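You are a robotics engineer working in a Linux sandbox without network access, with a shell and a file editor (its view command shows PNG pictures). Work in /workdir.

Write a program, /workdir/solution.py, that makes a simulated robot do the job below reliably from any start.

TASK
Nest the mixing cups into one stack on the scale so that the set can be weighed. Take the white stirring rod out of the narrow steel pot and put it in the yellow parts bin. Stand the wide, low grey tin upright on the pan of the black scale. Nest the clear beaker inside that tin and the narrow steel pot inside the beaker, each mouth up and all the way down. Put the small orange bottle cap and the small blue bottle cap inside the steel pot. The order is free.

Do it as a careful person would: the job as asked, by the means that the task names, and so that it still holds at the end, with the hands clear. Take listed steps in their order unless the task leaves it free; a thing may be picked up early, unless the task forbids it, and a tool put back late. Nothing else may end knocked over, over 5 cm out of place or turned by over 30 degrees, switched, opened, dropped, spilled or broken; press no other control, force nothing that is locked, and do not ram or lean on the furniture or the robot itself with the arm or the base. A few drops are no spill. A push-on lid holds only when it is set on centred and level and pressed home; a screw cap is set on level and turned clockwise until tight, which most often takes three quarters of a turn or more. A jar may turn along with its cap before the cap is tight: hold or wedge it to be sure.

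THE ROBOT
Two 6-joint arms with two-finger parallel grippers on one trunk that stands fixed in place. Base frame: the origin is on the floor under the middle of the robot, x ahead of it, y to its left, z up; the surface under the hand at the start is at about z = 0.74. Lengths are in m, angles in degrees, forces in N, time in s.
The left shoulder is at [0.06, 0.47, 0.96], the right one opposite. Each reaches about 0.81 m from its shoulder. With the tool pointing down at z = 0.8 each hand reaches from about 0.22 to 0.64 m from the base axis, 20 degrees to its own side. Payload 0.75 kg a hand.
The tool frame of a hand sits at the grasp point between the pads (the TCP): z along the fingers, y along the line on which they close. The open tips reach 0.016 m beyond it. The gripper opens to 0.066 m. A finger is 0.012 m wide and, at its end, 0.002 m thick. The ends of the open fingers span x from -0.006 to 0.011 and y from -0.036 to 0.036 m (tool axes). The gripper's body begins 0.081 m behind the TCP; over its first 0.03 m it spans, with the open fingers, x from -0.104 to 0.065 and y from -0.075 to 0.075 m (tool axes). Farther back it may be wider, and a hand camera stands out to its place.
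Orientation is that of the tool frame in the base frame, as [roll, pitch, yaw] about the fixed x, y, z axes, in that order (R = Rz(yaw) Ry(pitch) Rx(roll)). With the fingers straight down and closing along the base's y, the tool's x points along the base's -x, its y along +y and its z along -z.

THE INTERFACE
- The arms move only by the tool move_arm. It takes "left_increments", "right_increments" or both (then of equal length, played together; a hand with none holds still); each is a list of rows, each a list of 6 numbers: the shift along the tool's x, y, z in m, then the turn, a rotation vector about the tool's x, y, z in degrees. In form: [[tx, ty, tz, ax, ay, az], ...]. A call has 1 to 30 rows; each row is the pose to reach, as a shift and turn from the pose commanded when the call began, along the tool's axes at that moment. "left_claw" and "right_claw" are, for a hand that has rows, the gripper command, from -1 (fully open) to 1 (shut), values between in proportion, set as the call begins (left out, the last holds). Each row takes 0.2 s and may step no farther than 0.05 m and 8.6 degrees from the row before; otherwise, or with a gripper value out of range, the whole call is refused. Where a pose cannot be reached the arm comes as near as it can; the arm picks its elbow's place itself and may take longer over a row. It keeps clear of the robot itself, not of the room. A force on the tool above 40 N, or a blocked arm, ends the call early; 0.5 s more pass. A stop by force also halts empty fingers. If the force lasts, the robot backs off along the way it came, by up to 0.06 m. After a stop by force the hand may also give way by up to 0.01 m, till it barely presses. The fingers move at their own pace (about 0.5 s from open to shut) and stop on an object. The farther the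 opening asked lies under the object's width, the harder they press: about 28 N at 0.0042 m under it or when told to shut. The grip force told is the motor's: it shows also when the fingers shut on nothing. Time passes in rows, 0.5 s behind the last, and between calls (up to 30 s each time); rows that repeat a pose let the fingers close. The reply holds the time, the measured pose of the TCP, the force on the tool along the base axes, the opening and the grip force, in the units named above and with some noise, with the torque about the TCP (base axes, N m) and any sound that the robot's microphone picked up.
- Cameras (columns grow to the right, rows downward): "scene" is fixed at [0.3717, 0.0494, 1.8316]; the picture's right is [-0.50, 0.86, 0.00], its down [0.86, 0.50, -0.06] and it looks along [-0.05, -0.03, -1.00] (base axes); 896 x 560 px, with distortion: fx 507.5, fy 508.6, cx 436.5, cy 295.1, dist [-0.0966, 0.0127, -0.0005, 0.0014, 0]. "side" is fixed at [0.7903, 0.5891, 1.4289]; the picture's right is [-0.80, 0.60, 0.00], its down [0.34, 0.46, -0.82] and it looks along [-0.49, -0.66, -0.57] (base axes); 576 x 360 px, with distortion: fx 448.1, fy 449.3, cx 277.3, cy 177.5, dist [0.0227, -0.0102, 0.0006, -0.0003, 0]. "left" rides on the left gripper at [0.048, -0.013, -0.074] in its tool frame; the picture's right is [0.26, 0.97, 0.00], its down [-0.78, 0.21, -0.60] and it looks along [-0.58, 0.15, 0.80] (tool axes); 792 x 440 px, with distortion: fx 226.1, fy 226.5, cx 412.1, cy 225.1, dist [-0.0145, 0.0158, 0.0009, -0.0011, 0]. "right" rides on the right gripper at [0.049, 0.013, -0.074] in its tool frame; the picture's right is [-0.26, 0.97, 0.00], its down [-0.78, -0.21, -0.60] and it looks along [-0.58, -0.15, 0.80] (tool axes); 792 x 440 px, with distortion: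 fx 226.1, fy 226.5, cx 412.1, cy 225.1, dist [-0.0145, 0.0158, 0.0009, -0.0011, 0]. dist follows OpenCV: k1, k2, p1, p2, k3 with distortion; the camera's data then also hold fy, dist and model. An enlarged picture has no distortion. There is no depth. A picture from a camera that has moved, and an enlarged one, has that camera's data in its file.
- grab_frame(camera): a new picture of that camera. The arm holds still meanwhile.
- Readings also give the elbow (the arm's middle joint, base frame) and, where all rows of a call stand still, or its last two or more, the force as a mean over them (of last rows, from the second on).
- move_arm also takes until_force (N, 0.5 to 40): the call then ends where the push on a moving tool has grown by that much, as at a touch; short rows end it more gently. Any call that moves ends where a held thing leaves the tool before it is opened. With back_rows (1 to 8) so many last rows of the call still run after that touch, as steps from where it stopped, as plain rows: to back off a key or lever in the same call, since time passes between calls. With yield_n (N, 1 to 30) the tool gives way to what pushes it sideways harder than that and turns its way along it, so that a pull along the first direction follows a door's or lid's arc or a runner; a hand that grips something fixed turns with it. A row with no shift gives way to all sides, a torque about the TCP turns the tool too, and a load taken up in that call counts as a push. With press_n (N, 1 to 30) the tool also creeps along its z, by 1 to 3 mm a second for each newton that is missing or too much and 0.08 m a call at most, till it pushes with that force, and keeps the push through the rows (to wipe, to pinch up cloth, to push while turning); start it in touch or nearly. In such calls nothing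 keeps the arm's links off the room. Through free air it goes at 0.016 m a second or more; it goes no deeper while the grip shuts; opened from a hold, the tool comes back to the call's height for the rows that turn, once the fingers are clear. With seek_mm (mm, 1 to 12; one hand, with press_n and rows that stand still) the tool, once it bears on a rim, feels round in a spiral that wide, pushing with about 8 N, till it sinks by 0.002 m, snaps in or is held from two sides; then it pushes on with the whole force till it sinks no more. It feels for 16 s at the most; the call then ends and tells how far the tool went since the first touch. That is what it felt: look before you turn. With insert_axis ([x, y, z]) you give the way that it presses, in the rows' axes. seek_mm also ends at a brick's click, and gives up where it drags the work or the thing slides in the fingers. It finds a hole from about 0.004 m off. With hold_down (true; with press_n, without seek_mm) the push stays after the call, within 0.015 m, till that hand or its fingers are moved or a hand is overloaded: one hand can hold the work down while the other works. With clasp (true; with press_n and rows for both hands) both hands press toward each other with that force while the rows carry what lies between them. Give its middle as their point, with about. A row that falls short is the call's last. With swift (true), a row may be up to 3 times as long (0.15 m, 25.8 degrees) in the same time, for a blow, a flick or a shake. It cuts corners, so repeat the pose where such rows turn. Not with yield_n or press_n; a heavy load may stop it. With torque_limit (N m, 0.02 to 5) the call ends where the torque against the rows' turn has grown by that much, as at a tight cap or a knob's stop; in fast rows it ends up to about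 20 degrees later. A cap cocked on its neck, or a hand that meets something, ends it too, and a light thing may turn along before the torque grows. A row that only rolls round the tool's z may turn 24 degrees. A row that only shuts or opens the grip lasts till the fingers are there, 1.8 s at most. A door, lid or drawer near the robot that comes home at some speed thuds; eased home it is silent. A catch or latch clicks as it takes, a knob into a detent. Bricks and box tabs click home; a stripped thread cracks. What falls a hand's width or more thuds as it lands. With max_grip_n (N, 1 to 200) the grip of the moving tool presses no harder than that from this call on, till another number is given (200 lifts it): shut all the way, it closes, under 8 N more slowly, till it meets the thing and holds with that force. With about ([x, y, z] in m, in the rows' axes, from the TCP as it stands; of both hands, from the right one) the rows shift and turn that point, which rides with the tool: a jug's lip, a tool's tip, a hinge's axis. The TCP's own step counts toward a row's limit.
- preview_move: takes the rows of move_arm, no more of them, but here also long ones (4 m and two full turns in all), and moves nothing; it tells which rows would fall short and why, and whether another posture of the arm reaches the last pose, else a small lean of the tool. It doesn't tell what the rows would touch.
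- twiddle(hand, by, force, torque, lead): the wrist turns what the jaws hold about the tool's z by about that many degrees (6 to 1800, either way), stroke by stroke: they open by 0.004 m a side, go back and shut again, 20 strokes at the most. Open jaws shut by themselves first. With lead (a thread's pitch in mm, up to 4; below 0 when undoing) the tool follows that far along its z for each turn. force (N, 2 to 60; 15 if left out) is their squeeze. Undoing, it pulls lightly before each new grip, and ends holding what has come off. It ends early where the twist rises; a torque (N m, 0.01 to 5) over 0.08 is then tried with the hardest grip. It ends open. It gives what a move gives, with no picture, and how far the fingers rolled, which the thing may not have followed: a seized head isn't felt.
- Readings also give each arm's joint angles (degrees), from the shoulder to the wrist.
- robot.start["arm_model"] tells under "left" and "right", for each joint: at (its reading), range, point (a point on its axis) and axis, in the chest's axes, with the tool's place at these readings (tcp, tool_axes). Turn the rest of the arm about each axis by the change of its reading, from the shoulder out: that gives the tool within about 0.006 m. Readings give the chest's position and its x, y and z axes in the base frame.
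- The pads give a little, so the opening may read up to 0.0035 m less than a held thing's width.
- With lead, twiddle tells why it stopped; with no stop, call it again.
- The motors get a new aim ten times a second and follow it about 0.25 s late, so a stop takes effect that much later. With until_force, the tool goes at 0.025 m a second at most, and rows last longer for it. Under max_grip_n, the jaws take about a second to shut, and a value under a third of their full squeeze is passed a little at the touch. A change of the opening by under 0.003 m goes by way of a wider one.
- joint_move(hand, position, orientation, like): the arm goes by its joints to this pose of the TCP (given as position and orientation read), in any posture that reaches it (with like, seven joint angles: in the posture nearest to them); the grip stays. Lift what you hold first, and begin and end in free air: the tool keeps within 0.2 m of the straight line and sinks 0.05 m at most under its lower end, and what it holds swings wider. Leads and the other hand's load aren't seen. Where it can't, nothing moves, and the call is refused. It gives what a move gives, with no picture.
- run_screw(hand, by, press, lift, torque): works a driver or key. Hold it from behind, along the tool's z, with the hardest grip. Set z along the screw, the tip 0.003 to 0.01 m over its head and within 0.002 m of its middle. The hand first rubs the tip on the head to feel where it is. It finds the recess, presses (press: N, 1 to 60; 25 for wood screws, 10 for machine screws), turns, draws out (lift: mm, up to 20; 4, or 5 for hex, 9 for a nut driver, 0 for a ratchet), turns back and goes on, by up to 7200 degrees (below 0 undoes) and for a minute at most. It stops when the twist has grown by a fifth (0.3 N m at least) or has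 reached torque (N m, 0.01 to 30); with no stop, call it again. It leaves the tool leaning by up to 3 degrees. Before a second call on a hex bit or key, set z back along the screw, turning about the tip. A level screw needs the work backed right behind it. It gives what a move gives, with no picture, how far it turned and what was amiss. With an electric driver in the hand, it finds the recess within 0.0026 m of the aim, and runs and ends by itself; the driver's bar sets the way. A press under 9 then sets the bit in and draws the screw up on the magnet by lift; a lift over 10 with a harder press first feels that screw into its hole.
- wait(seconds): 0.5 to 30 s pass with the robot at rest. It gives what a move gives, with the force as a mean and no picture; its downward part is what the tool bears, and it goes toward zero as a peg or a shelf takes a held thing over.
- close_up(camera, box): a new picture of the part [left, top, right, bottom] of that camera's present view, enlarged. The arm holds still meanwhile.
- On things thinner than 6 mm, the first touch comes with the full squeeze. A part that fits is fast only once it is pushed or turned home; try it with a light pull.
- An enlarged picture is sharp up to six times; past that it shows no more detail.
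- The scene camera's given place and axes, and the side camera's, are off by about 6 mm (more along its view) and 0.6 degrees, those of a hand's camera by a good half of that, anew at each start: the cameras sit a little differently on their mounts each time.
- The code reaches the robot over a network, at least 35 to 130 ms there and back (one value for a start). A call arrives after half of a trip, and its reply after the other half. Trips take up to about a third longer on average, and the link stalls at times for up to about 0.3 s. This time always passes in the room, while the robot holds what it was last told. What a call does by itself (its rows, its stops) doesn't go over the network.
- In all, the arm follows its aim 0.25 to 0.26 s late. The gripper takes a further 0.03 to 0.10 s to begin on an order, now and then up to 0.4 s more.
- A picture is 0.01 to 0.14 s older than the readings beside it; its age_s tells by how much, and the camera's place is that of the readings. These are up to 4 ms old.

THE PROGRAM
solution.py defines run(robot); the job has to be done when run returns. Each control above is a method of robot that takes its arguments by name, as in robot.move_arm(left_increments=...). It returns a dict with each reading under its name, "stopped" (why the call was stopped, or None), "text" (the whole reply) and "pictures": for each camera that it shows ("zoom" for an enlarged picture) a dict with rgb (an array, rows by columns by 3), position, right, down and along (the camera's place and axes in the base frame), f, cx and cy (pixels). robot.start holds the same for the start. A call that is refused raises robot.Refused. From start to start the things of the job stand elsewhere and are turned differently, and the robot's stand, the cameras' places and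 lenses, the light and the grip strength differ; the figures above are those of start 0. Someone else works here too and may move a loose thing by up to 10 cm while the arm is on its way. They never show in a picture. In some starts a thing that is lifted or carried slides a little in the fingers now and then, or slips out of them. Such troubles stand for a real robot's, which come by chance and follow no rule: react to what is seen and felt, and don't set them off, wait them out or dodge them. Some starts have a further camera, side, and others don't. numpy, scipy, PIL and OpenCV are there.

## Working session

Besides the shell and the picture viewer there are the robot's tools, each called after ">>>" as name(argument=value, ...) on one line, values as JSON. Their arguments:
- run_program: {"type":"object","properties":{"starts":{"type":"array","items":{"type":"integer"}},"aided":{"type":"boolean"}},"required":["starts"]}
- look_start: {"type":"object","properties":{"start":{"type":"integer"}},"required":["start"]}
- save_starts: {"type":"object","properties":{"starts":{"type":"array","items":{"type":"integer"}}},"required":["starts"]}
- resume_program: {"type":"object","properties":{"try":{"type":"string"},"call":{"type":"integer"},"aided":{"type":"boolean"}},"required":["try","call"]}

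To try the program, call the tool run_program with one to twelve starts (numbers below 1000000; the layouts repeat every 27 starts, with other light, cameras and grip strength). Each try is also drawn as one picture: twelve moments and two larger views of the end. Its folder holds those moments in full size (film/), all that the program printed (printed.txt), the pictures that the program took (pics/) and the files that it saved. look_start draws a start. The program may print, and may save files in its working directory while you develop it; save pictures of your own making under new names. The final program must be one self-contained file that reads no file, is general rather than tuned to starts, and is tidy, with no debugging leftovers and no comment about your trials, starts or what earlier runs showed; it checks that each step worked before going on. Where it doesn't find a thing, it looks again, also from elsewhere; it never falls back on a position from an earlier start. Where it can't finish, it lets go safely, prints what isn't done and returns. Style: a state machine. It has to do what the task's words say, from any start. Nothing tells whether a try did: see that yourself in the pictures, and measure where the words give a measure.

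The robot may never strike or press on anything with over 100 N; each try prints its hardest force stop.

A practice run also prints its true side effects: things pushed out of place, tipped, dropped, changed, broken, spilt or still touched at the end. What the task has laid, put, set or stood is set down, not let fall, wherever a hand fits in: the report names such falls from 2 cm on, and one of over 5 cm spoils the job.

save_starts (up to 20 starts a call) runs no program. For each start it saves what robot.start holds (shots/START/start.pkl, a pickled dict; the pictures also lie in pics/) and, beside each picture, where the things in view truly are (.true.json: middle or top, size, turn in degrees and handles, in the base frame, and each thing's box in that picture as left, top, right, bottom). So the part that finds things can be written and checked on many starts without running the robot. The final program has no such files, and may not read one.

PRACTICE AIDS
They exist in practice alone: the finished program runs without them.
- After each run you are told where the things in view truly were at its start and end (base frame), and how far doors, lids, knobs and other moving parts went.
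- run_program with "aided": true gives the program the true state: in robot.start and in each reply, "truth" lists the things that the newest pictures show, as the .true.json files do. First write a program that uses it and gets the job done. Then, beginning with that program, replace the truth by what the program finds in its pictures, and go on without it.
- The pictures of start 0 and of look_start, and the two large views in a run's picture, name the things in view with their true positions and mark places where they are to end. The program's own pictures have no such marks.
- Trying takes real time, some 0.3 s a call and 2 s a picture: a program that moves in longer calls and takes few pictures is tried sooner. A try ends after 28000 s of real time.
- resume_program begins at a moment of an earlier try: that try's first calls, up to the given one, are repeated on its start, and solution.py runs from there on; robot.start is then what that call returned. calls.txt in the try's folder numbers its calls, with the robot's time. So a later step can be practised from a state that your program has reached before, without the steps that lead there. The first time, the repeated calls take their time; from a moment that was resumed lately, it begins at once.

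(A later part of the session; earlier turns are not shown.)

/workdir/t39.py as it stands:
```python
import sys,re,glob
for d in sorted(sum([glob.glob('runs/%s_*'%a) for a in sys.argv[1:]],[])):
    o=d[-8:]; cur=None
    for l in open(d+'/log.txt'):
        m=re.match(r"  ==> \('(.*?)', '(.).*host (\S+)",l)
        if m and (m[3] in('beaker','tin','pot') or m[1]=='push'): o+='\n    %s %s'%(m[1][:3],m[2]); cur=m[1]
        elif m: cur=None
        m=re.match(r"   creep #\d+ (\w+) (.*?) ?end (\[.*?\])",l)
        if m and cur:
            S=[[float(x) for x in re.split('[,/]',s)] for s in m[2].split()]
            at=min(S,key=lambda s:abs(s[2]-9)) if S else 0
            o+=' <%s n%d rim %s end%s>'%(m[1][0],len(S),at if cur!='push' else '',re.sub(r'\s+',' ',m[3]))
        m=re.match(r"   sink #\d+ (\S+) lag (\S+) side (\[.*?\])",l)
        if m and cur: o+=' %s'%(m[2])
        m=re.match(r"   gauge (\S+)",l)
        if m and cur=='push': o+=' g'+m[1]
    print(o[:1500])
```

>>> run_program(starts=[189,203,213,208], aided=true)

```text
start 189: the program ran to its end; ended at 851 s after 469 calls; force stops 0; side effects: stirring rod was let fall 3 cm into its place; picture: runs/040_start189/film.png
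truly, at the start (base frame, m): stirring rod middle [0.319, 0.101, 0.816], turned -90.0 degrees; repair kit bin middle [0.458, 0.24, 0.802], turned -1.0 degrees; scrap tin middle [0.326, -0.236, 0.77], turned -1.0 degrees; bench scale pan top [0.487, -0.07, 0.758], turned -90.0 degrees; lab beaker middle [0.52, -0.26, 0.787], turned -4.0 degrees; stirrer pot middle [0.319, 0.12, 0.78], turned -90.0 degrees; lid middle [0.299, 0.0, 0.748], turned -90.0 degrees; lid middle [0.299, -0.13, 0.748], turned -90.0 degrees; bench scale tare button middle [0.383, -0.125, 0.759], slid to -0.0 (shut 0.0, open 0.002); bench scale middle [0.469, -0.07, 0.749], turned -90.0 degrees; bore gauge middle [0.649, -0.25, 0.91], turned -90.0 degrees
truly, at the end (base frame, m): stirring rod middle [0.473, 0.239, 0.746], turned 0.0 degrees; repair kit bin middle [0.458, 0.24, 0.802], turned -1.0 degrees; scrap tin middle [0.487, -0.069, 0.788], turned -2.0 degrees; bench scale pan top [0.487, -0.07, 0.758], turned -90.0 degrees; lab beaker middle [0.487, -0.068, 0.809], turned 37.0 degrees; stirrer pot middle [0.488, -0.067, 0.807], turned -105.0 degrees; lid middle [0.494, -0.06, 0.795], turned -93.0 degrees; lid middle [0.494, -0.06, 0.779], turned -89.0 degrees; stator middle [0.5, -0.55, 0.907], turned 95.0 degrees; pad of route cards middle [0.37, 0.5, 0.745], turned -90.0 degrees; bench scale tare button middle [0.383, -0.125, 0.759], slid to -0.0 (shut 0.0, open 0.002); sponge middle [0.4, 0.65, 0.756]
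truly, parts that move: bench scale tare button slides from 0 (shut) to 2 (open) mm: -0 at the start, -0 to -0 on the way, -0 at the end; barcode scanner trigger turns from 0 (shut) to 12 (open) degrees: -0 at the start, -0 to -0 on the way, -0 at the end; earthing finger slides from 0 (shut) to 12 (open) mm: 6 at the start, 6 to 6 on the way, 6 at the end
SLIP ('rod', 'bin') [315. 130. 964.]
carry: the left arm stopped: test slip
Done: the cups are nested on the scale.

start 203: the program ran to its end; ended at 1179 s after 742 calls; force stops 0; side effects: stirrer on the floor; stirrer was dropped, not set down; stirring rod was let fall 84 cm into its place; picture: runs/040_start203/film.png
truly, at the start (base frame, m): stirring rod middle [0.35, 0.191, 0.816], turned -90.0 degrees; repair kit bin middle [0.478, 0.244, 0.802], turned 176.0 degrees; scrap tin middle [0.323, -0.225, 0.77], turned -173.0 degrees; bench scale pan top [0.518, 0.02, 0.758], turned -90.0 degrees; lab beaker middle [0.457, -0.225, 0.787], turned 57.0 degrees; stirrer pot middle [0.35, 0.21, 0.78], turned -90.0 degrees; lid middle [0.33, 0.09, 0.748], turned -90.0 degrees; lid middle [0.33, -0.04, 0.748], turned -90.0 degrees; bench scale tare button middle [0.414, -0.035, 0.759], slid to -0.0 (shut 0.0, open 0.002); bench scale middle [0.5, 0.02, 0.749], turned -90.0 degrees; bore gauge middle [0.68, -0.16, 0.91], turned -90.0 degrees
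truly, at the end (base frame, m): stirring rod middle [0.08, -0.154, 0.002], turned 43.0 degrees; repair kit bin middle [0.478, 0.244, 0.802], turned 176.0 degrees; scrap tin middle [0.501, 0.021, 0.788], turned -163.0 degrees; bench scale pan top [0.518, 0.02, 0.758], turned -90.0 degrees; lab beaker middle [0.502, 0.017, 0.809], turned 96.0 degrees; stirrer pot middle [0.502, 0.019, 0.807], turned -97.0 degrees; lid middle [0.5, 0.016, 0.795], turned -81.0 degrees; lid middle [0.503, 0.02, 0.779], turned -76.0 degrees; stator middle [0.5, -0.55, 0.907], turned 95.0 degrees; pad of route cards middle [0.37, 0.5, 0.745], turned -90.0 degrees; sponge middle [0.4, 0.65, 0.756]; index button middle [0.595, 0.565, 0.818], slid to -0.0 (shut 0.0, open 0.004)
truly, parts that move: bench scale tare button slides from 0 (shut) to 2 (open) mm: -0 at the start, -0 to -0 on the way, -0 at the end; barcode scanner trigger turns from 0 (shut) to 12 (open) degrees: -0 at the start, -0 to -0 on the way, -0 at the end; air valve turns from 0 (shut) to 90 (open) degrees: 90 at the start, 90 to 90 on the way, 90 at the end; earthing finger slides from 0 (shut) to 12 (open) mm: 6 at the start, 6 to 6 on the way, 6 at the end; index button slides from 0 (shut) to 4 (open) mm: -0 at the start, -0 to -0 on the way, -0 at the end
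SLIP ('rod', 'bin') [358. 192. 960.]
carry: the left arm stopped: test slip
lower: the beaker sticks in the tin
Not done: the rod is not in its place (bin).

start 213: the program ran to its end; ended at 1207 s after 689 calls; force stops 0; side effects: stirrer was dropped, not set down; stirring rod was let fall 20 cm into its place; picture: runs/040_start213/film.png
truly, at the start (base frame, m): stirring rod middle [0.4, 0.13, 0.816], turned -90.0 degrees; repair kit bin middle [0.535, 0.218, 0.802], turned 175.0 degrees; scrap tin middle [0.388, -0.23, 0.77], turned -129.0 degrees; bench scale pan top [0.568, -0.041, 0.758], turned -90.0 degrees; lab beaker middle [0.546, -0.279, 0.787], turned 58.0 degrees; stirrer pot middle [0.4, 0.149, 0.78], turned -90.0 degrees; lid middle [0.38, 0.029, 0.748], turned -90.0 degrees; lid middle [0.38, -0.101, 0.748], turned -90.0 degrees; bench scale tare button middle [0.464, -0.096, 0.759], slid to -0.0 (shut 0.0, open 0.002); bench scale middle [0.55, -0.041, 0.749], turned -90.0 degrees; bore gauge middle [0.73, -0.221, 0.91], turned -90.0 degrees
truly, at the end (base frame, m): stirring rod middle [0.436, 0.151, 0.746], turned -2.0 degrees; repair kit bin middle [0.535, 0.218, 0.802], turned 175.0 degrees; scrap tin middle [0.558, -0.031, 0.788], turned -130.0 degrees; bench scale pan top [0.568, -0.041, 0.758], turned -90.0 degrees; lab beaker middle [0.558, -0.031, 0.809], turned 94.0 degrees; stirrer pot middle [0.557, -0.029, 0.807], turned -98.0 degrees; lid middle [0.556, -0.03, 0.795], turned -61.0 degrees; lid middle [0.556, -0.026, 0.779], turned -57.0 degrees; pad of route cards middle [0.42, 0.45, 0.745], turned -90.0 degrees; stator middle [0.55, -0.6, 0.907], turned 95.0 degrees; sponge middle [0.45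, 0.6, 0.756]
truly, parts that move: bench scale tare button slides from 0 (shut) to 2 (open) mm: -0 at the start, -0 to -0 on the way, -0 at the end; barcode scanner trigger turns from 0 (shut) to 12 (open) degrees: -0 at the start, -0 to -0 on the way, -0 at the end; air valve turns from 0 (shut) to 90 (open) degrees: 90 at the start, 90 to 90 on the way, 90 at the end; earthing finger slides from 0 (shut) to 12 (open) mm: 6 at the start, 6 to 6 on the way, 6 at the end
SLIP ('rod', 'bin') [441. 129. 962.]
carry: the left arm stopped: test slip
grasp: the rod is not held as it should be
grasp: the rod is not held as it should be
carry: the right arm stopped: stopped in row 8 (right hand): the held thing left the tool; the commanded pose is now the measured one
Not done: the rod is not in its place (bin).

start 208: the program ran to its end; ended at 890 s after 531 calls; force stops 0; side effects: none; picture: runs/040_start208/film.png
truly, at the start (base frame, m): stirring rod middle [0.3, 0.189, 0.816], turned -90.0 degrees; repair kit bin middle [0.452, 0.285, 0.802], turned 5.0 degrees; scrap tin middle [0.409, -0.277, 0.77], turned 50.0 degrees; bench scale pan top [0.468, 0.018, 0.758], turned -90.0 degrees; lab beaker middle [0.49, -0.127, 0.787], turned 108.0 degrees; stirrer pot middle [0.3, 0.208, 0.78], turned -90.0 degrees; lid middle [0.28, 0.088, 0.748], turned -90.0 degrees; lid middle [0.28, -0.042, 0.748], turned -90.0 degrees; bench scale tare button middle [0.364, -0.037, 0.759], slid to -0.0 (shut 0.0, open 0.002); bench scale middle [0.45, 0.018, 0.749], turned -90.0 degrees; barcode scanner middle [0.64, 0.308, 0.836], turned 90.0 degrees
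truly, at the end (base frame, m): stirring rod middle [0.439, 0.285, 0.746], turned 7.0 degrees; repair kit bin middle [0.452, 0.285, 0.802], turned 5.0 degrees; scrap tin middle [0.463, 0.02, 0.788], turned 74.0 degrees; bench scale pan top [0.468, 0.018, 0.758], turned -90.0 degrees; lab beaker middle [0.466, 0.017, 0.809], turned 144.0 degrees; stirrer pot middle [0.464, 0.018, 0.807], turned -100.0 degrees; lid middle [0.465, 0.02, 0.795], turned -94.0 degrees; lid middle [0.469, 0.024, 0.779], turned -84.0 degrees; stator middle [0.45, -0.5, 0.907], turned 95.0 degrees; pad of route cards middle [0.32, 0.55, 0.745], turned -90.0 degrees; index button middle [0.545, 0.615, 0.818], slid to -0.0 (shut 0.0, open 0.004)
truly, parts that move: bench scale tare button slides from 0 (shut) to 2 (open) mm: -0 at the start, -0 to -0 on the way, -0 at the end; index button slides from 0 (shut) to 4 (open) mm: -0 at the start, -0 to -0 on the way, -0 at the end; barcode scanner trigger turns from 0 (shut) to 12 (open) degrees: -0 at the start, -0 to -0 on the way, -0 at the end; air valve turns from 0 (shut) to 90 (open) degrees: 90 at the start, 90 to 90 on the way, 90 at the end
SLIP ('rod', 'bin') [311. 204. 960.]
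carry: the left arm stopped: test slip
Done: the cups are nested on the scale.
```

```bash
cd /workdir && ls && wc -l head.py vis.py kin.py things.py plan.py job.py && cat build.py && python t39.py 040 | head -80
```

```text
__pycache__
build.py
dev.py
dv.py
e_all.py
e_floor.py
e_hold.py
e_hold2.py
e_hold3.py
e_hold4.py
e_hold5.py
e_hold6.py
e_jam.py
e_pinch.py
e_rodonly.py
e_slip.py
e_yaw.py
ed1.py
ex.py
head.py
job.py
kin.py
ld.py
lib.py
mont.py
nests.pkl
old
pics
plan.py
resume.txt
runs
shots
slip.txt
solution.py
start0
t1.py
t10.py
t11.py
t12.py
t13.py
t14.py
t15.py
t16.py
t17.py
t18.py
t19.py
t2.py
t20.py
t21.py
t22.py
t23.py
t24.py
t25.py
t26.py
t27.py
t28.py
t29.py
t3.py
t30.py
t31.py
t32.py
t33.py
t34.py
t35.py
t36.py
t37.py
t38.py
t39.py
t4.py
t40.py
t41.py
t42.py
t43.py
t5.py
t6.py
t7.py
t8.py
t9.py
tab.py
tab2.py
things.py
v
vis.py
    8 head.py
  398 vis.py
  355 kin.py
  433 things.py
  327 plan.py
  377 job.py
 1898 total
import re,sys
head=open('head.py').read(); body=[]
for f in ('vis','kin','things','plan','job'):
    t=open(f+'.py').read()
    body.append(re.sub(r'^(from \S+ import .*|import .*)\n','',t,flags=re.M).strip('\n'))
s=head+'\n'+'\n\n\n'.join(body)+'\n'
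if 'final' not in sys.argv:
    s+='\n\n'+open('dev.py').read()
    for extra in sys.argv[1:]: s+='\n'+open(extra).read()
open('solution.py','w').write(s); compile(s,'solution.py','exec'); print(len(s.split('\n')),'lines')
start189
    blu l 0.0 <T n11 rim [-0.1, -0.3, 8.9, -0.0] end[-0.4 0.5 -1.3]> 0.5
    ora l -2.0 <T n11 rim [-1.3, -0.6, 10.1, -3.0] end[ 0.4 -0.5 -0.3]> 1.0
    pot l -0.5 <T n12 rim [-0.4, -0.4, 8.7, 2.0] end[-0. -0.7 -0.1]> 1.3 1.6 1.4 1.6 6.1
    pus l g20.5 g20.0 g-6.5 g-7.0 -1.0 <T n2 rim  end[ 1.7 3. -1.7]> g-11.0
    bea r -3.9 <T n13 rim [0.2, -0.5, 8.2, 1.0] end[0.3 0.4 0.3]> 0.8 1.3 1.1 1.3 3.8 8.2
start203
    blu l 0.3 <T n11 rim [0.2, 0.2, 9.1, 0.0] end[-0. -0. -0.1]> 0.9
    ora l -0.7 <T n12 rim [-0.1, 0.4, 8.5, -0.0] end[ 1. -1.4 0. ]> 0.8
    pot l -1.8 <T n12 rim [-0.2, 0.5, 9.2, 0.0] end[ 0.5 -0.7 0.3]> -0.2 1.1 1.0 0.7 4.2
    pus l g18.0 g17.5 g-6.0 g-6.0 -1.2 <T n3 rim  end[ 0.5 0.1 -0.6]> g-10.5
    bea l -5.3 <T n10 rim [-1.9, -1.8, 9.9, -7.0] end[ 0.1 0.9 -2.5]> 7.1 9.5 0.1 1.0 6.2
    bea l -3.7 <T n10 rim [-0.4, -1.4, 8.9, -2.0] end[ 0. -0.3 -0.4]> 2.2 2.5 2.9 3.3 5.7 10.4
start208
    blu l 0.6 <T n11 rim [-0.1, -0.0, 9.7, 1.0] end[0. 0.2 0.2]> 0.1
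    ora l -0.2 <T n11 rim [-0.1, -0.3, 9.0, -0.0] end[-0.2 -0.1 0.1]> 0.7
    pot l 0.2 <T n14 rim [0.7, -0.9, 8.4, 1.0] end[-0.5 1.3 -4.1]> -1.6 -1.5 -1.4 -1.1 3.1
    pus l g17.0 g17.0 g-5.5 g-5.5 -0.9 <T n3 rim  end[ 0.9 0.2 -0.4]> g-10.0
    bea l -3.3 <T n10 rim [0.4, -0.3, 8.4, -1.0] end[ 0.3 -0.1 0.3]> 0.4 0.6 0.6 1.9 3.6 8.8
start213
    blu l -0.1 <T n11 rim [1.1, -0.2, 8.9, -0.0] end[-0.4 0.4 -0.4]> 0.2
    ora l -3.7 <T n12 rim [2.1, -1.7, 8.8, 2.0] end[ 0. -0.2 -0.1]> 0.7
    pot l -3.8 <T n12 rim [0.6, -1.7, 9.2, 2.0] end[0.2 1.1 0.2]> 2.8 5.3 2.7 2.7 7.3
    pus l g20.0 g19.5 g-4.5 g-5.0 -1.9 <T n3 rim  end[-0.5 0.9 -0.3]> g-2.5 g-3.0 0.4 <T n3 rim  end[-0.5 0.2 0.5]> g-11.0
    bea r -2.2 <T n11 rim [0.2, -0.4, 9.4, 0.0] end[ 0.3 -0.1 -0. ]> 1.0 0.4 2.8 1.7 8.0
```

```bash
cd /workdir && cat job.py
```

```text
from plan import *

State = Enum("State", "SURVEY PLAN APPROACH GRASP CARRY ALIGN LOWER RELEASE PRESS SEAT RECOVER FINISH")
PARKS = ((0.27, 0.39, 1.08), (0.2, 0.6, 1.12))
LOOKOUT = (0.3, 0.2, 1.06)
SPREAD = 0.044  # the opening at which both fingers bear on the inside of the pot's rim

# How far from its known pose a hand's camera may see a thing: sideways, in height, and in lean.
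Leeway = namedtuple("Leeway", "side height lean")
FIRST, USUAL, CARRIED = Leeway(0.035, 0.02, 7), Leeway(0.02, 0.008, 4), Leeway(0.014, 0.007, 4)
GAUGED, NEAR, TRACKED = Leeway(0.02, 0.005, 4), Leeway(0.008, 0.005, 3), Leeway(0.006, 0.002, 0)
UNUSABLE_PICTURE = (LookupError, ValueError, cv2.error)  # raised where a picture leaves nothing to fit


class Setback(Exception):
    """A step did not work."""


class Job:
    """The state machine. Each state does its step, checks it and names the next state."""

    def __init__(self, robot):
        self.link = Link(robot)
        self.hands = [Hand(self.link, "left"), Hand(self.link, "right")]
        self.bench = Bench()
        self.planner = Planner(self.bench, self.hands)
        self.corrections = {hand: [] for hand in self.hands}
        self.transfer = self.hand = self.load = None
        self.trail, self.setbacks, self.searches = [], 0, Counter()

    def run(self):
        for hand in self.hands:
            self.park(hand)
            hand.calibrate()
        state = State.SURVEY
        while state is not State.FINISH:
            try:
                state = getattr(self, state.name.lower())()
            except (Setback, Blocked, self.link.robot.Refused, *UNUSABLE_PICTURE) as trouble:
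                print(f"{state.name.lower()}: {trouble}")
                self.setbacks += 1
                state = State.RECOVER if self.setbacks < 30 else State.FINISH
        self.finish()

    # Looking

    def fixed_camera(self, name):
        def look(points=None):
            view = self.link.picture(name, None if points is None else self.link.lens[name].project(points))
            for hand in self.hands:
                for hull in hand.hulls():
                    view.hide(hull)
            return view
        return look

    def other_cameras(self):
        """Further views of the bench: from the side, with the arms elsewhere, and from each hand."""
        for place, names in zip(PARKS, (("side",), ("scene", "side"))):
            for hand in self.hands:
                self.park(hand, place)
            yield from (self.fixed_camera(name) for name in names if name in self.link.lens)
        for hand in self.hands:
            self.park(hand)
            self.park(hand, LOOKOUT)
            yield hand.look
            self.park(hand)

    def held_pose(self):
        return Pose(self.hand.tip + self.hand.axes @ self.load.centre, self.hand.axes @ self.load.axes)

    def hold(self, pose):
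        self.load = Pose(self.hand.axes.T @ (pose.centre - self.hand.tip), self.hand.axes.T @ pose.axes)

    def sight(self, name, leeway):
        """Find a standing thing with the working hand's camera and set the hand right by it."""
        bench, known = self.bench, self.bench.at[name]
        view = self.hand.look(bench.around(bench.shape(name), known, min(leeway.side, 0.02) + 0.004))
        if self.load:
            view.hide(self.held_pose().points(SHAPES[self.transfer.name].corners), 8)
        found = bench.fit(view, name, [leeway.side, leeway.side, leeway.height], leeway.lean)
        if found.support > 0.5 and found.seen > 0.15:
            self.hand.anchor(view, found, known)
        elif leeway is not TRACKED or found.seen > 0.4:
            raise Setback(f"the {name} is not where it was seen")

    def gauge_pot(self):
        """Go and see how far the pot's rim stands over the beaker's."""
        self.hand.move(*self.transfer.look_pose(), within=0.003)
        self.sight("beaker", GAUGED)
        return self.bench.rise

    def check_grip(self):
        low, high = self.transfer.grip.widths
        if not low < self.hand.opening < high:
            raise Setback(f"the {self.transfer.name} is not held as it should be")

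    def measure_load(self):
        """See how the vessel hangs in the fingers now."""
        self.check_grip()
        name, host, guess = self.transfer.name, self.transfer.host, self.held_pose()
        if name in VESSELS:
            shape = self.bench.shape(name)
            view = self.hand.look(self.bench.around(shape, guess, 0.015))
            if host in VESSELS:
                view.hide_loop(self.bench.at[host].points(SHAPES[host].rim), 0.006)
            found = best_of([polish(view, shape, guess, guess, [0.0005] * 3, 0.5), locate(view, shape, guess, [0.005] * 3, 7)])
            if found.support < 0.65:
                found = best_of([found, locate(view, shape, guess, [0.012] * 3, 18)])
            if found.support < 0.45:
                raise Setback(f"the {name} is not to be made out in the fingers")
            self.hold(found)
            if angle_between(found.axis, UP) > 14 or (found.centre - self.hand.tip) @ found.axis < 0.004:
                raise Setback(f"the {name} has slid in the fingers")

    # Moving

    def park(self, hand, place=PARKS[0]):
        """Rise clear of the things and go where the cameras see the bench."""
        place = np.array(place) * [1, 1 if hand.name == "left" else -1, 1] + hand.bias
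        hand.travel([(ceiling(hand, *hand.goal), hand.goal[1]), (place, hand.posture(place, 0))], 0.04)

    def come_to(self, pose, name):
        """Come down to a pose that has a thing in view, and make sure that the thing has stayed in its place."""
        hand, earlier, before = self.hand, self.corrections[self.hand], self.hand.bias
        hand.travel([(ceiling(hand, *pose), pose[1]), pose], 0.04)
        self.sight(name, USUAL if earlier else FIRST)
        if earlier and np.linalg.norm(hand.bias - before) > 0.014 and not self.planner.failures[self.planner.goal]:
            raise Setback(f"the {name} seems to have been moved")
        earlier.append(np.r_[hand.bias, rotvec_of(hand.skew)])

    def upright_at(self, top):
        """The tool's pose that holds the load upright, or as nearly so as the arm can, with its foot under a place."""
        hand, height, tip = self.hand, HEIGHT[self.transfer.name], top
        for _ in range(4):
            axes = self.transfer.attitude(tip)
            axes = hand.eased(tip, swing(axes @ hand.skew @ self.load.axis, UP) @ axes)
            tip = top - height * UP - axes @ hand.skew @ (self.load.centre - height * self.load.axis)
        return tip, axes

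    def carry_through(self, stops):
        self.trail += [(tip - self.hand.bias, axes) for tip, axes in stops]
        self.hand.travel(stops, 0.02)
        self.check_grip()

    def touch_down(self, gap):
        """Sink until the load bears on what lies about `gap` under it."""
        name = self.transfer.name
        if not self.hand.feel_down((gap + 0.005, 0.005, 0.005, 0.005)):
            raise Setback(f"nothing bears the {name}")
        if self.held_pose().centre[2] > self.transfer.target[2] + 0.012:
            raise Setback(f"the {name} does not go all the way down")

    def withdraw(self, opening):
        """Loosen the fingers and rise straight out of what they were at."""
        self.hand.grip(opening)
        self.load, above = None, self.hand.tip + 0.04 * UP
        self.hand.move(above, self.hand.eased(above, self.hand.goal[1]), pace=0.012)

    def leave(self):
        self.transfer = None
        for hand in self.hands:
            self.park(hand)
        return State.SURVEY

    # States

    def survey(self):
        self.bench.survey(self.fixed_camera("scene"), afresh=True)
        self.searches.update(self.bench.missing())
        if any(self.searches[name] < 4 for name in self.bench.missing()):
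            for camera in self.other_cameras():
                self.bench.survey(camera, afresh=False)
                if not self.bench.missing():
                    break
            for hand in self.hands:
                self.park(hand)
        return State.PLAN

    def plan(self):
        borrowed = [np.r_[seen[:3], 0, 0, 0] for seen in sum(self.corrections.values(), [])] or [np.zeros(6)]
        for hand in self.hands:
            usual = np.median(self.corrections[hand] or borrowed, 0)
            hand.rebase(usual[:3], turn(usual[3:]))
        self.transfer = self.planner.next() if self.setbacks < 24 else None
        if not self.transfer:
            return State.FINISH
        self.hand = self.transfer.hand
        return State.PRESS if isinstance(self.transfer, Push) else State.APPROACH

    def approach(self):
        hand, transfer = self.hand, self.transfer
        mark = "pot" if transfer.name == "rod" and transfer.leans else transfer.name
        hand.grip(transfer.grip.opening)
        self.come_to(transfer.look_pose(), mark)
        hand.move(*transfer.near_pose(), within=0.002)
        if mark == transfer.name:
            self.sight(mark, NEAR)
        return State.GRASP

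    def grasp(self):
        hand, transfer = self.hand, self.transfer
        tip, axes = transfer.pick_pose()
        if transfer.name == "rod" and not transfer.leans:
            hand.creep_down(tip + 0.01 * UP, axes, 0.008)
            hand.feel_down([0.003] * 9)
            hand.nudge(hand.tip - hand.goal[0])
        else:
            hand.move(tip, axes, pace=0.01, within=0.0015)
        self.hold(transfer.source)
        self.trail = [(tip - hand.bias, axes)]
        hand.grip(0)
        self.check_grip()
        if transfer.name == "rod":
            self.carry_through([transfer.lifted_pose()])
        else:
            self.carry_through([(hand.goal[0] + LIFT * UP, hand.goal[1])])
            self.measure_load()
        return State.CARRY

    def carry(self):
        transfer = self.transfer
        if transfer.name == "rod":
            self.carry_through(transfer.flight())
        else:
            way = transfer.route(transfer.source.centre + LIFT * UP, transfer.stations()[0])
            self.carry_through([self.upright_at(top) for top in way])
        return State.ALIGN

    def align(self):
        """Check on the host. A vessel is measured from beside it, then followed while the load moves over its mouth."""
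        transfer = self.transfer
        if transfer.host in ("scale", "bin") and self.bench.has_moved(self.fixed_camera("scene")(), transfer.host):
            raise Setback(f"the {transfer.host} is not where it was seen")
        self.measure_load()
        if transfer.host in VESSELS:
            self.sight(transfer.host, CARRIED)
            for station in transfer.stations()[1:]:
                self.carry_through([self.upright_at(station)])
                self.measure_load()
                self.sight(transfer.host, TRACKED)
        return State.LOWER

    def lower(self):
        hand, transfer = self.hand, self.transfer
        if transfer.name == "rod":
            hand.move(*transfer.lay_pose(0.008), pace=0.02)
            hand.sink(0.008)
        elif transfer.host in VESSELS:
            self.enter_mouth()
            depth = self.held_pose().centre[2] - transfer.target[2]
            if transfer.name in CAPS:
                hand.sink(depth)
            elif any(hand.sink((depth - 0.008) / 4) > 0.009 for _ in range(4)):
                raise Setback(f"the {transfer.name} sticks in the {transfer.host}")
            else:
                self.touch_down(0.008)
        else:
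            hand.move(*self.upright_at(transfer.hover()), pace=0.015, within=0.003)
            self.touch_down(HOVER)
        self.check_grip()
        return State.RELEASE

    def enter_mouth(self):
        """Bring the load's foot into the host's mouth; where it meets the rim, lift it and try a little aside."""
        hand, transfer = self.hand, self.transfer
        steps = about_up(hand.heading(transfer.target))[:, :2] * 0.003
        for aside in ((0, 0), (1, 0), (-1, 0), (0, 1), (0, -1), (2, 0), (-2, 0), (1, 1), (1, -1), (-1, 1), (-1, -1)):
            tip, axes = self.upright_at(transfer.hover() + steps @ aside)
            if hand.creep_down(tip - (HOVER + 0.009) * UP, axes, HOVER + 0.011):
                return
            hand.move(tip + 0.002 * UP, axes, pace=0.01)
            self.measure_load()
            self.sight(transfer.host, TRACKED)
        raise Setback(f"the {transfer.name} does not go into the {transfer.host}")

    def release(self):
        bench, transfer = self.bench, self.transfer
        if transfer.host == "pot":
            self.drop_cap()
        else:
            self.withdraw(transfer.grip.release)
        if transfer.name != "rod":
            bench.relocate(transfer.name, transfer.target)
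        return self.leave()

    def drop_cap(self):
        """Let the cap go inside the pot's mouth, which takes no more than the fingertips; they come out narrow again."""
        hand, transfer = self.hand, self.transfer
        hand.grip(transfer.grip.release)
        hand.grip(0.02)
        if hand.opening > 0.025:
            raise Setback(f"the {transfer.name} stays between the fingers")
        self.withdraw(0.02)
        view = hand.look()
        self.bench.peer_into_pot(view, bench_white(view), transfer.name)

    def press(self):
        """The pot is a close fit and slides down only under a steady push: spread fingers bear inside its rim."""
        bench, hand, push = self.bench, self.hand, self.transfer
        hand.grip(SPREAD)
        self.come_to(push.middle_pose(0.065, 0.015 + 0.001 * push.tilt), "beaker")
        if bench.rise > -0.003:
            hand.move(*push.middle_pose(max(bench.rise, 0) + 0.015), within=0.002)
            self.sight("beaker", NEAR)
            hand.move(*push.middle_pose(bench.rise - 0.002), pace=0.01, within=0.0015)
            hand.bear_down(22, push.target[2] - 0.024)
        self.withdraw(push.grip.opening)
        if self.gauge_pot() > -0.002:
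            raise Setback("the pot does not slide down the beaker")
        return State.SEAT

    def seat(self):
        """With the beaker's wall loosely between the fingers, the inner one pushes the pot's rim the rest of the way.

        Each new attempt is at another place of the rim, since the beaker's spout may be in the way.
        """
        bench, hand, push = self.bench, self.hand, self.transfer
        (thinnest, thickest), trim = push.grip.widths, 0.0
        for attempt, yaw in enumerate((0, 25, -25, 12, -12)):
            push.yaw = math.radians(yaw)
            hand.grip(push.grip.opening)
            hand.move(*push.near_pose(), within=0.002)
            self.sight("beaker", NEAR)
            tip, axes = push.pose(push.target + (bench.rise / 2 + trim) * UP)
            hand.creep_down(tip, axes, 0.006)
            width = hand.pinch_lightly(push.grip.opening)
            if thinnest < width < thickest:
                offset, inward = push.target - hand.tip, unit((push.target - tip) * [1, 1, 0])
                hand.bear_down(20, push.target[2] + HOME_RISE - 0.003, 0.0025 * inward, lambda: self.beaker_tips(offset))
            else:
                trim += 0.001 if width > thinnest else -0.002
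            self.withdraw(push.grip.release if hand.opening > thinnest else 0)
            if self.gauge_pot() < HOME_RISE + 0.0012 + 0.0004 * attempt:
                bench.rise, bench.seated = HOME_RISE, True
                return self.leave()
        raise Setback("the pot is not all the way down")

    def beaker_tips(self, offset):
        """Whether the beaker, whose mouth lies at an offset from the fingertips, begins to lean under their push."""
        guess = Pose(np.r_[(self.hand.tip + offset)[:2], self.transfer.target[2]])
        found = locate(self.hand.look(self.bench.around(GLASS, guess, 0.015)), GLASS, guess, [0.005] * 3, 10)
        return found.support < 0.4 or angle_between(found.axis, UP) > 5

    def recover(self):
        """Put down what is still held and get out of the way."""
        transfer = self.transfer
        if transfer:
            self.planner.note_failure(transfer)
        if self.load:
            self.put_back()
        if self.load or isinstance(transfer, Push):
            self.withdraw(transfer.grip.release)
        return self.leave()

    def put_back(self):
        """Take the load back over the way it came and down until it is borne; each failed call leaves less to try."""
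        hand, transfer, trail = self.hand, self.transfer, self.trail
        self.trail = None if not trail else []
        if trail is None or hand.opening < transfer.grip.widths[0]:
            return
        if len(trail) > 1:
            stops = [hand.goal] + [(tip + hand.bias, axes) for tip, axes in trail[:0:-1]]
            level = max(tip[2] for tip, _ in stops) + 0.01
            stops = [(np.r_[tip[:2], level], axes) for tip, axes in stops] + stops[-1:]
            hand.travel([(tip, hand.eased(tip, axes)) for tip, axes in stops], 0.02)
            self.measure_load()
            hand.move(*(self.upright_at(transfer.source.centre + HOVER * UP) if transfer.name != "rod" else transfer.pick_pose()),
                      pace=0.015)
        hand.feel_down([0.006] * (4 if trail else 30))

    def finish(self):
        undone = [f"the {name} is not in its place ({host})" for name, host in HOST.items() if not self.bench.is_done(name)]
        print("Not done: " + "; ".join(undone) + "." if undone else "Done: the cups are nested on the scale.")


def run(robot):
    Job(robot).run()
```

```bash
cd /workdir && cat head.py kin.py
```

```text
"""Nest the tin, the beaker and the pot on the scale, with the caps in the pot and the rod in the bin."""
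import math
from collections import Counter, namedtuple
from enum import Enum

import cv2
import numpy as np
from scipy.spatial.transform import Rotation
from vis import *
class Chain:
    """Kinematics of one arm, from the robot's own description of it."""

    def __init__(self, model, chest):
        used = [i for i, (low, high) in enumerate(model["range"]) if high > low]
        self.used = used
        self.rest = np.radians(model["at"])[used]
        self.limits = np.radians(model["range"])[used]
        self.points = np.array(model["point"])[used] + chest
        self.axes = unit(np.array(model["axis"])[used])
        self.tcp = np.array(model["tcp"]) + chest
        u, _, v = np.linalg.svd(np.array(model["tool_axes"]).T)
        self.tool = u @ v
        self.shoulder = self.points[1]

    def forward(self, joints):
        """The TCP's place and axes, the Jacobian there and the joints' places."""
        rotation, shift, points, axes = np.eye(3), np.zeros(3), [], []
        for point, axis, spin in zip(self.points, self.axes, turn(self.axes * (joints - self.rest)[:, None])):
            points.append(rotation @ point + shift)
            axes.append(rotation @ axis)
            shift = shift + rotation @ (point - spin @ point)
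            rotation = rotation @ spin
        place = rotation @ self.tcp + shift
        return place, rotation @ self.tool, np.c_[np.cross(axes, place - np.array(points)), axes].T, np.array(points)

    def outward(self, joints):
        """The level direction in which the arm reaches."""
        return turn(self.axes[0] * (joints[0] - self.rest[0])) @ unit(np.cross(self.axes[1], UP))

    def inverse(self, place, axes, joints, roll=0.0):
        """Joint angles for a pose, from a guess nearby, and what is left of the way.

        With a straight wrist a slight lean would take a great roll of the forearm; that is then kept near `roll`.
        """
        for _ in range(60):
            at, turned, jacobian, _ = self.forward(joints)
            miss = np.r_[place - at, 0.2 * rotvec_of(axes @ turned.T)]
            jacobian[3:] *= 0.2
            steady = np.diag([0, 0, 0, 3e-5 + 0.002 * math.exp(-(joints[4] / 0.14) ** 2), 0, 0])
            step = np.linalg.solve(jacobian.T @ jacobian + steady + 3e-5 * np.eye(6),
                                   jacobian.T @ miss - steady @ (joints - roll))
            if np.abs(step).max() < 2e-5:
                break
            joints = np.clip(joints + step * min(1, 0.4 / np.abs(step).max()), *self.limits.T)
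        return joints, float(np.linalg.norm(np.r_[miss[:3], 0.3 * miss[3:]]))


TIP = np.array([0.0025, 0.0, 0.016])
FULL_OPENING = 0.066
STIFFNESS = 700  # N for each m that the aim lies under the tips
STRETCH = 0.58  # with the wrist farther from the shoulder, the elbow is too straight to be steered
# The gripper's rail, motor and camera: their x and y spans and how far behind the fingertips they begin.
BODY = [((-0.036, 0.036), (-0.075, 0.075), 0.097), ((-0.104, -0.03), (-0.028, 0.028), 0.097),
        ((0.035, 0.066), (-0.03, 0.03), 0.082)]


def pointing(heading, tilt, roll=0.0):
    """Tool axes: fingers down, swung out by `tilt` degrees toward `heading`, then rolled about themselves."""
    return (about_up(heading) @ turn([0, -math.radians(tilt), 0]) @ np.diag([-1.0, 1, -1])
            @ about_up(math.radians(roll)))


class Blocked(Exception):
    """A move was stopped or fell short."""


class Hand:
    """One arm with its camera. Places are those of the point between the fingertips, in the scene's frame."""

    def __init__(self, link, name):
        self.link, self.name = link, name
        start = link.robot.start
        self.chain = Chain(start["arm_model"][name], np.array(start["chest position"]))
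        self.mount = self.read_axes.T @ View(start["pictures"][name]).axes
        self.eye_to_tip = np.array([-0.0455, 0.0125 if name == "left" else -0.0125, 0.092])
        self.bias, self.skew, self.grip_limit = np.zeros(3), np.eye(3), 200
        self.drift, self.way = np.zeros(6), np.zeros(6)
        self.aim = self.joints() + self.softness(self.joints())[0]
        self.goal = self.tip, self.read_axes

    def value(self, key):
        return self.link.reading[f"{self.name}_{key}"]

    @property
    def read_axes(self):
        return Rotation.from_euler("xyz", self.value("orientation"), degrees=True).as_matrix()

    @property
    def axes(self):
        return self.read_axes @ self.skew

    @property
    def tip(self):
        return np.array(self.value("position")) + self.read_axes @ TIP + self.bias

    @property
    def opening(self):
        return self.value("width")

    def joints(self):
        """The joints' angles, made finer with the reading of the tool's pose."""
        joints = np.radians(self.value("joint angles"))[self.chain.used]
        return self.chain.inverse(np.array(self.value("position")), self.read_axes, joints, joints[3])[0]

    def hulls(self):
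        """Convex pieces that together cover the arm and its gripper."""
        _, _, _, points = self.chain.forward(self.joints())
        bones = [points[1], points[2], points[4], self.tip - self.bias - 0.11 * self.read_axes[:, 2]]
        cube = box_corners(*[(-0.04, 0.04)] * 3) + self.bias
        parts = [box_corners(xs, ys, (-back, -back - 0.045)) for xs, ys, back in BODY] + finger_hulls(self.opening)
        return ([np.vstack([a + cube, b + cube]) for a, b in zip(bones, bones[1:])]
                + [self.tip + part @ self.read_axes.T for part in parts])

    def stretch(self, place, axes):
        """How far the wrist is from the shoulder at a pose."""
        return np.linalg.norm(place - self.bias - axes @ (TIP + [0, 0, 0.2]) - self.chain.shoulder)

    def reach(self, places):
        """The level distance of places from the shoulder."""
        return np.linalg.norm((places - self.bias - self.chain.shoulder)[..., :2], axis=-1)

    def eased(self, place, axes):
        """Tool axes, swung out as far as it takes to reach a place."""
        swung = [turn(about_up(self.heading(place)) @ [0, -angle, 0]) @ axes for angle in np.radians(np.arange(0, 15, 0.5))]
        return next((option for option in swung if self.stretch(place, option) <= STRETCH), axes)

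    def heading(self, place):
        away = np.asarray(place) - self.bias - self.chain.shoulder
        return np.arctan2(away[..., 1], away[..., 0])

    def posture(self, place, tilt, roll=0.0):
        """Tool axes that lie in the arm's own plane."""
        return pointing(self.heading(place), tilt, roll)

    def solve(self, place, axes, guess):
        return self.chain.inverse(place - self.bias - axes @ TIP, axes, guess)

    def path(self, place, joints, stops, pace, slack=0.006):
        """Joint angles row by row along straight lines through the stops; the tool turns along with the arm."""
        axes, rows = self.goal[1], []
        axes = about_up(self.heading(place) - self.heading(self.goal[0])) @ axes
        for end, end_axes in stops:
            first, last = about_up(-self.heading(place)) @ axes, about_up(-self.heading(end)) @ end_axes
            spin = rotvec_of(last @ first.T)
            total = np.degrees(np.linalg.norm(spin) + abs(self.heading(end) - self.heading(place)))
            count = max(1, math.ceil(max(np.linalg.norm(end - place) / pace, total / 6)))
            for part in np.arange(1, count + 1) / count:
                at = place + part * (end - place)
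                joints, miss = self.solve(at, about_up(self.heading(at)) @ turn(part * spin) @ first, joints)
                if miss > slack:
                    raise Blocked(f"the {self.name} arm does not reach {np.round(at, 3)}")
                rows.append(joints)
            place, axes = end, end_axes
        return rows

    def softness(self, joints):
        """How far each joint sags under the arm's weight, and how far its friction holds it back."""
        at, _, _, points = self.chain.forward(joints)
        elbow, wrist, tcp = (np.array([points[2], points[4], at]) - self.chain.shoulder) @ self.chain.outward(joints)
        load = 0.4 * elbow + 0.8 * wrist + 0.6 * tcp
        return (np.radians([0, -2.0 * load, 0, 0, -2.5 * (tcp - wrist), 0]),
                np.radians([0.12, 0.33 + load, 0.4, 0, 0.2, 0]))

    def travel(self, stops, pace, touching=False):
        """Move through the stops, leading each joint by its sag and its friction."""
        before, aims, aim = self.joints(), [], self.aim
        start = self.goal[0] if touching else self.tip
        last = self.solve(*self.goal, before)[0] if touching else before
        for joints in self.path(start, last, stops, pace):
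            sag, play = self.softness(joints)
            going = np.abs(joints - last) > math.radians(0.04)
            self.way = np.where(going, np.sign(joints - last), self.way)
            aim = np.where(going | (play == 0), joints + sag + self.drift + self.way * play, aim)
            last = np.where(going, joints, last)
            aims.append(aim)
        self.goal = stops[-1]
        while aims:
            self.ensure(self.send(aims))
        self.ensure("fell short" if np.linalg.norm(self.tip - self.goal[0]) > 0.035 else None)
        if not touching:
            now = self.joints()
            sag, play = self.softness(now)
            lead = self.aim - now - sag
            went = (now - before) * self.way > math.radians(0.12)
            self.drift = np.where(went, lead - self.way * play, np.clip(self.drift, lead - play, lead + play)) * (play > 0)

    def ensure(self, stopped):
        """After a stop, start afresh from where the arm is."""
        if stopped:
            self.goal, self.aim = (self.tip, self.read_axes), self.joints()
            self.way, self.drift = np.zeros(6), np.zeros(6)
            raise Blocked(f"the {self.name} arm stopped: {stopped}")

    @staticmethod
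    def row(start, place, axes):
        """The shift and turn, along the tool's own axes, from one pose of the TCP to another."""
        return np.r_[start[1].T @ (place - start[0]), np.degrees(rotvec_of(start[1].T @ axes))]

    def send(self, aims):
        """Play as many aims as one call takes and remove them from the list. Tells why the call stopped, if it did."""
        start, rows, last = self.chain.forward(self.aim), [], np.zeros(6)
        while aims and len(rows) < 26:
            self.aim = aims.pop(0)
            row = self.row(start, *self.chain.forward(self.aim)[:2])
            count = math.ceil(max(np.linalg.norm((row - last)[:3]) / 0.048, np.linalg.norm((row - last)[3:]) / 8.3, 0.1))
            rows += [(last + (row - last) * (k + 1) / count).tolist() for k in range(count)]
            last = row
        rows += rows[-1:] * min(2, 30 - len(rows))
        return self.link.call("move_arm", **{f"{self.name}_increments": rows})["stopped"]

    def move(self, place, axes=None, pace=0.03, within=None, rounds=4):
        """Go to a pose; with `within`, correct until the reading is that near."""
        place, axes = np.array(place, float), self.goal[1] if axes is None else axes
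        for _ in range(rounds):
            self.travel([(place, axes)], pace)
            if within is None or np.linalg.norm(self.tip - place) < within:
                break

    def sink(self, depth):
        """Go straight down, gently and yielding to what is in the way. Tells how far the hand stayed behind."""
        self.travel([(self.goal[0] - depth * UP, self.goal[1])], 0.005, touching=True)
        return self.tip[2] - self.goal[0][2]

    def feel_down(self, depths):
        """Sink step by step until something bears the hand. Tells whether it does."""
        behind = np.clip(self.tip[2] - self.goal[0][2], 0, 0.006)
        return any(self.sink(depth) > behind + 0.003 for depth in depths)

    def nudge(self, shift):
        """Shift the aim alone: in touch, that changes the push without a jerk."""
        place, axes, _, _ = self.chain.forward(self.aim)
        self.goal = self.goal[0] + shift, self.goal[1]
        self.ensure(self.send([self.chain.inverse(place + shift, axes, self.aim, self.aim[3])[0]]))

    def creep_down(self, place, axes, run_up):
        """Come down to a place from a little above it, steered by nudges that keep the joints' friction all one way.

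        Tells whether the hand got there; it gives up where something holds it back.
        """
        self.move(place + (run_up + 0.002) * UP, axes, pace=0.005)
        self.sink(0.002)
        for _ in range(30):
            way = place - self.tip
            if way[2] > -0.0006 or self.tip[2] - self.goal[0][2] > 0.011:
                break
            self.nudge(np.r_[np.clip(0.4 * way[:2], -0.001, 0.001), max(0.7 * way[2], -0.002)])
        arrived = self.tip[2] < place[2] + 0.003
        if arrived:
            self.poise(axes)
        return arrived

    def poise(self, axes):
        """Take the present aim as the one that holds the hand where it is, on its way down."""
        now = self.joints()
        sag, play = self.softness(now)
        self.way = np.sign(self.solve(self.tip - 0.01 * UP, axes, now)[0] - self.solve(self.tip, axes, now)[0])
        self.drift, self.goal = (self.aim - now - sag - self.way * play) * (play > 0), (self.tip, axes)

    def bear_down(self, force, lowest, aside=0.0, alarm=lambda: False):
        """Push down with a force until the tips sink no more, pass a level or the alarm holds; then ease off.

        The tips may settle sideways as the push sets in; from then on they are steered to that spot, shifted by `aside`.
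        """
        spot, levels = self.tip, []
        for _ in range(90):
            if self.tip[2] < lowest or (len(levels) > 4 and levels[-5] - levels[-1] < 0.0005):
                break
            lead = self.tip[2] - self.goal[0][2]
            lacking = min((force - self.value("ft_force")[2]) / STIFFNESS, 2 * force / STIFFNESS - lead)
            if 0.004 < lead < 0.012:
                spot = spot + np.clip(self.tip - spot, -0.0007, 0.0007)
            self.nudge(np.r_[0.6 * (spot + aside * (lead > 0.006) - self.tip)[:2], -np.clip(lacking, -0.002, 0.005)])
            if lacking < 0.005:
                self.link.call("wait", seconds=7)
                levels.append(self.tip[2])
                if alarm():
                    break
        self.nudge(self.tip - self.goal[0])

    def grip(self, opening, force=200):
        claw = float(np.clip(1 - 2 * opening / FULL_OPENING, -1, 1))
        order = {f"{self.name}_increments": [[0.0] * 6] * 2, f"{self.name}_claw": claw}
        if force != self.grip_limit:
            order["max_grip_n"] = self.grip_limit = force
        self.ensure(self.link.call("move_arm", **order)["stopped"])

    def pinch_lightly(self, opening):
        """Shut on a thin wall so that the fingers can slide along it; a touch that came too hard is made anew."""
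        for _ in range(4):
            self.grip(opening)
            self.grip(0, force=3)
            if self.value("gripper_force") < 6.5 or self.opening < 0.001:
                break
        return self.opening

    def clears_robot(self, place, axes):
        """Whether the arm can take a pose without meeting the robot's own body."""
        row = self.row(self.chain.forward(self.aim), place - self.bias - axes @ TIP, axes)
        return "robot's body" not in self.link.call("preview_move", **{f"{self.name}_increments": [row.tolist()]})["text"]

    def aim_camera(self, view):
        view.axes = self.axes @ self.mount
        view.place = self.tip - self.axes @ self.eye_to_tip
        return view

    def look(self, points=None, masked=True):
        """A picture from the hand's camera, enlarged to some points of space if they are given."""
        lens = self.aim_camera(self.link.lens[self.name])
        view = self.aim_camera(self.link.picture(self.name, None if points is None else lens.project(points)))
        for hull in finger_hulls(self.opening) if masked else ():
            view.hide(self.tip + hull @ self.axes.T)
        return view

    def calibrate(self):
        """Measure where the open fingers are in the hand's own camera."""
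        around = np.array([[x, y, z] for x, z in ((0.015, 0.005), (-0.03, -0.03)) for y in (-0.045, 0.045)])
        view = self.look(self.tip + around @ self.axes.T, masked=False)
        found = locate(view, finger_wire(self.opening), Pose(self.tip, self.axes), [0.012] * 3)
        if found.support > 0.35:
            self.eye_to_tip = self.axes.T @ (found.centre - view.place)

    def anchor(self, view, found, known):
        """Correct the hand's place and lean so that a thing is seen at its known pose."""
        level, centre = swing(found.axis, known.axis), known.centre
        shift = centre - self.tip - level @ (found.centre - self.tip)
        self.rebase(self.bias + shift, self.read_axes.T @ level @ self.axes)
        self.aim_camera(view)

    def rebase(self, bias, skew):
        self.goal, self.bias, self.skew = (self.goal[0] + bias - self.bias, self.goal[1]), bias, skew


class Link:
    """The robot, with its latest reading."""

    def __init__(self, robot):
        self.robot, self.reading = robot, robot.start
        self.lens = {name: View(picture) for name, picture in robot.start["pictures"].items()}

    def call(self, name, **arguments):
        reply = getattr(self.robot, name)(**arguments)
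        if "left_position" in reply:
            self.reading = reply
        return reply

    def picture(self, camera, pixels=None):
        """A new picture, enlarged to the box around some pixels if they are given."""
        if pixels is None:
            return View(self.call("grab_frame", camera=camera)["pictures"][camera])
        size = np.array([self.lens[camera].width, self.lens[camera].height])
        low, high = np.clip(pixels.min(0), 0, size - 60), np.clip(pixels.max(0), 60, size)
        box = [int(v) for v in (*low, *np.maximum(high, low + 60))]
        return View(self.call("close_up", camera=camera, box=box)["pictures"]["zoom"])
```

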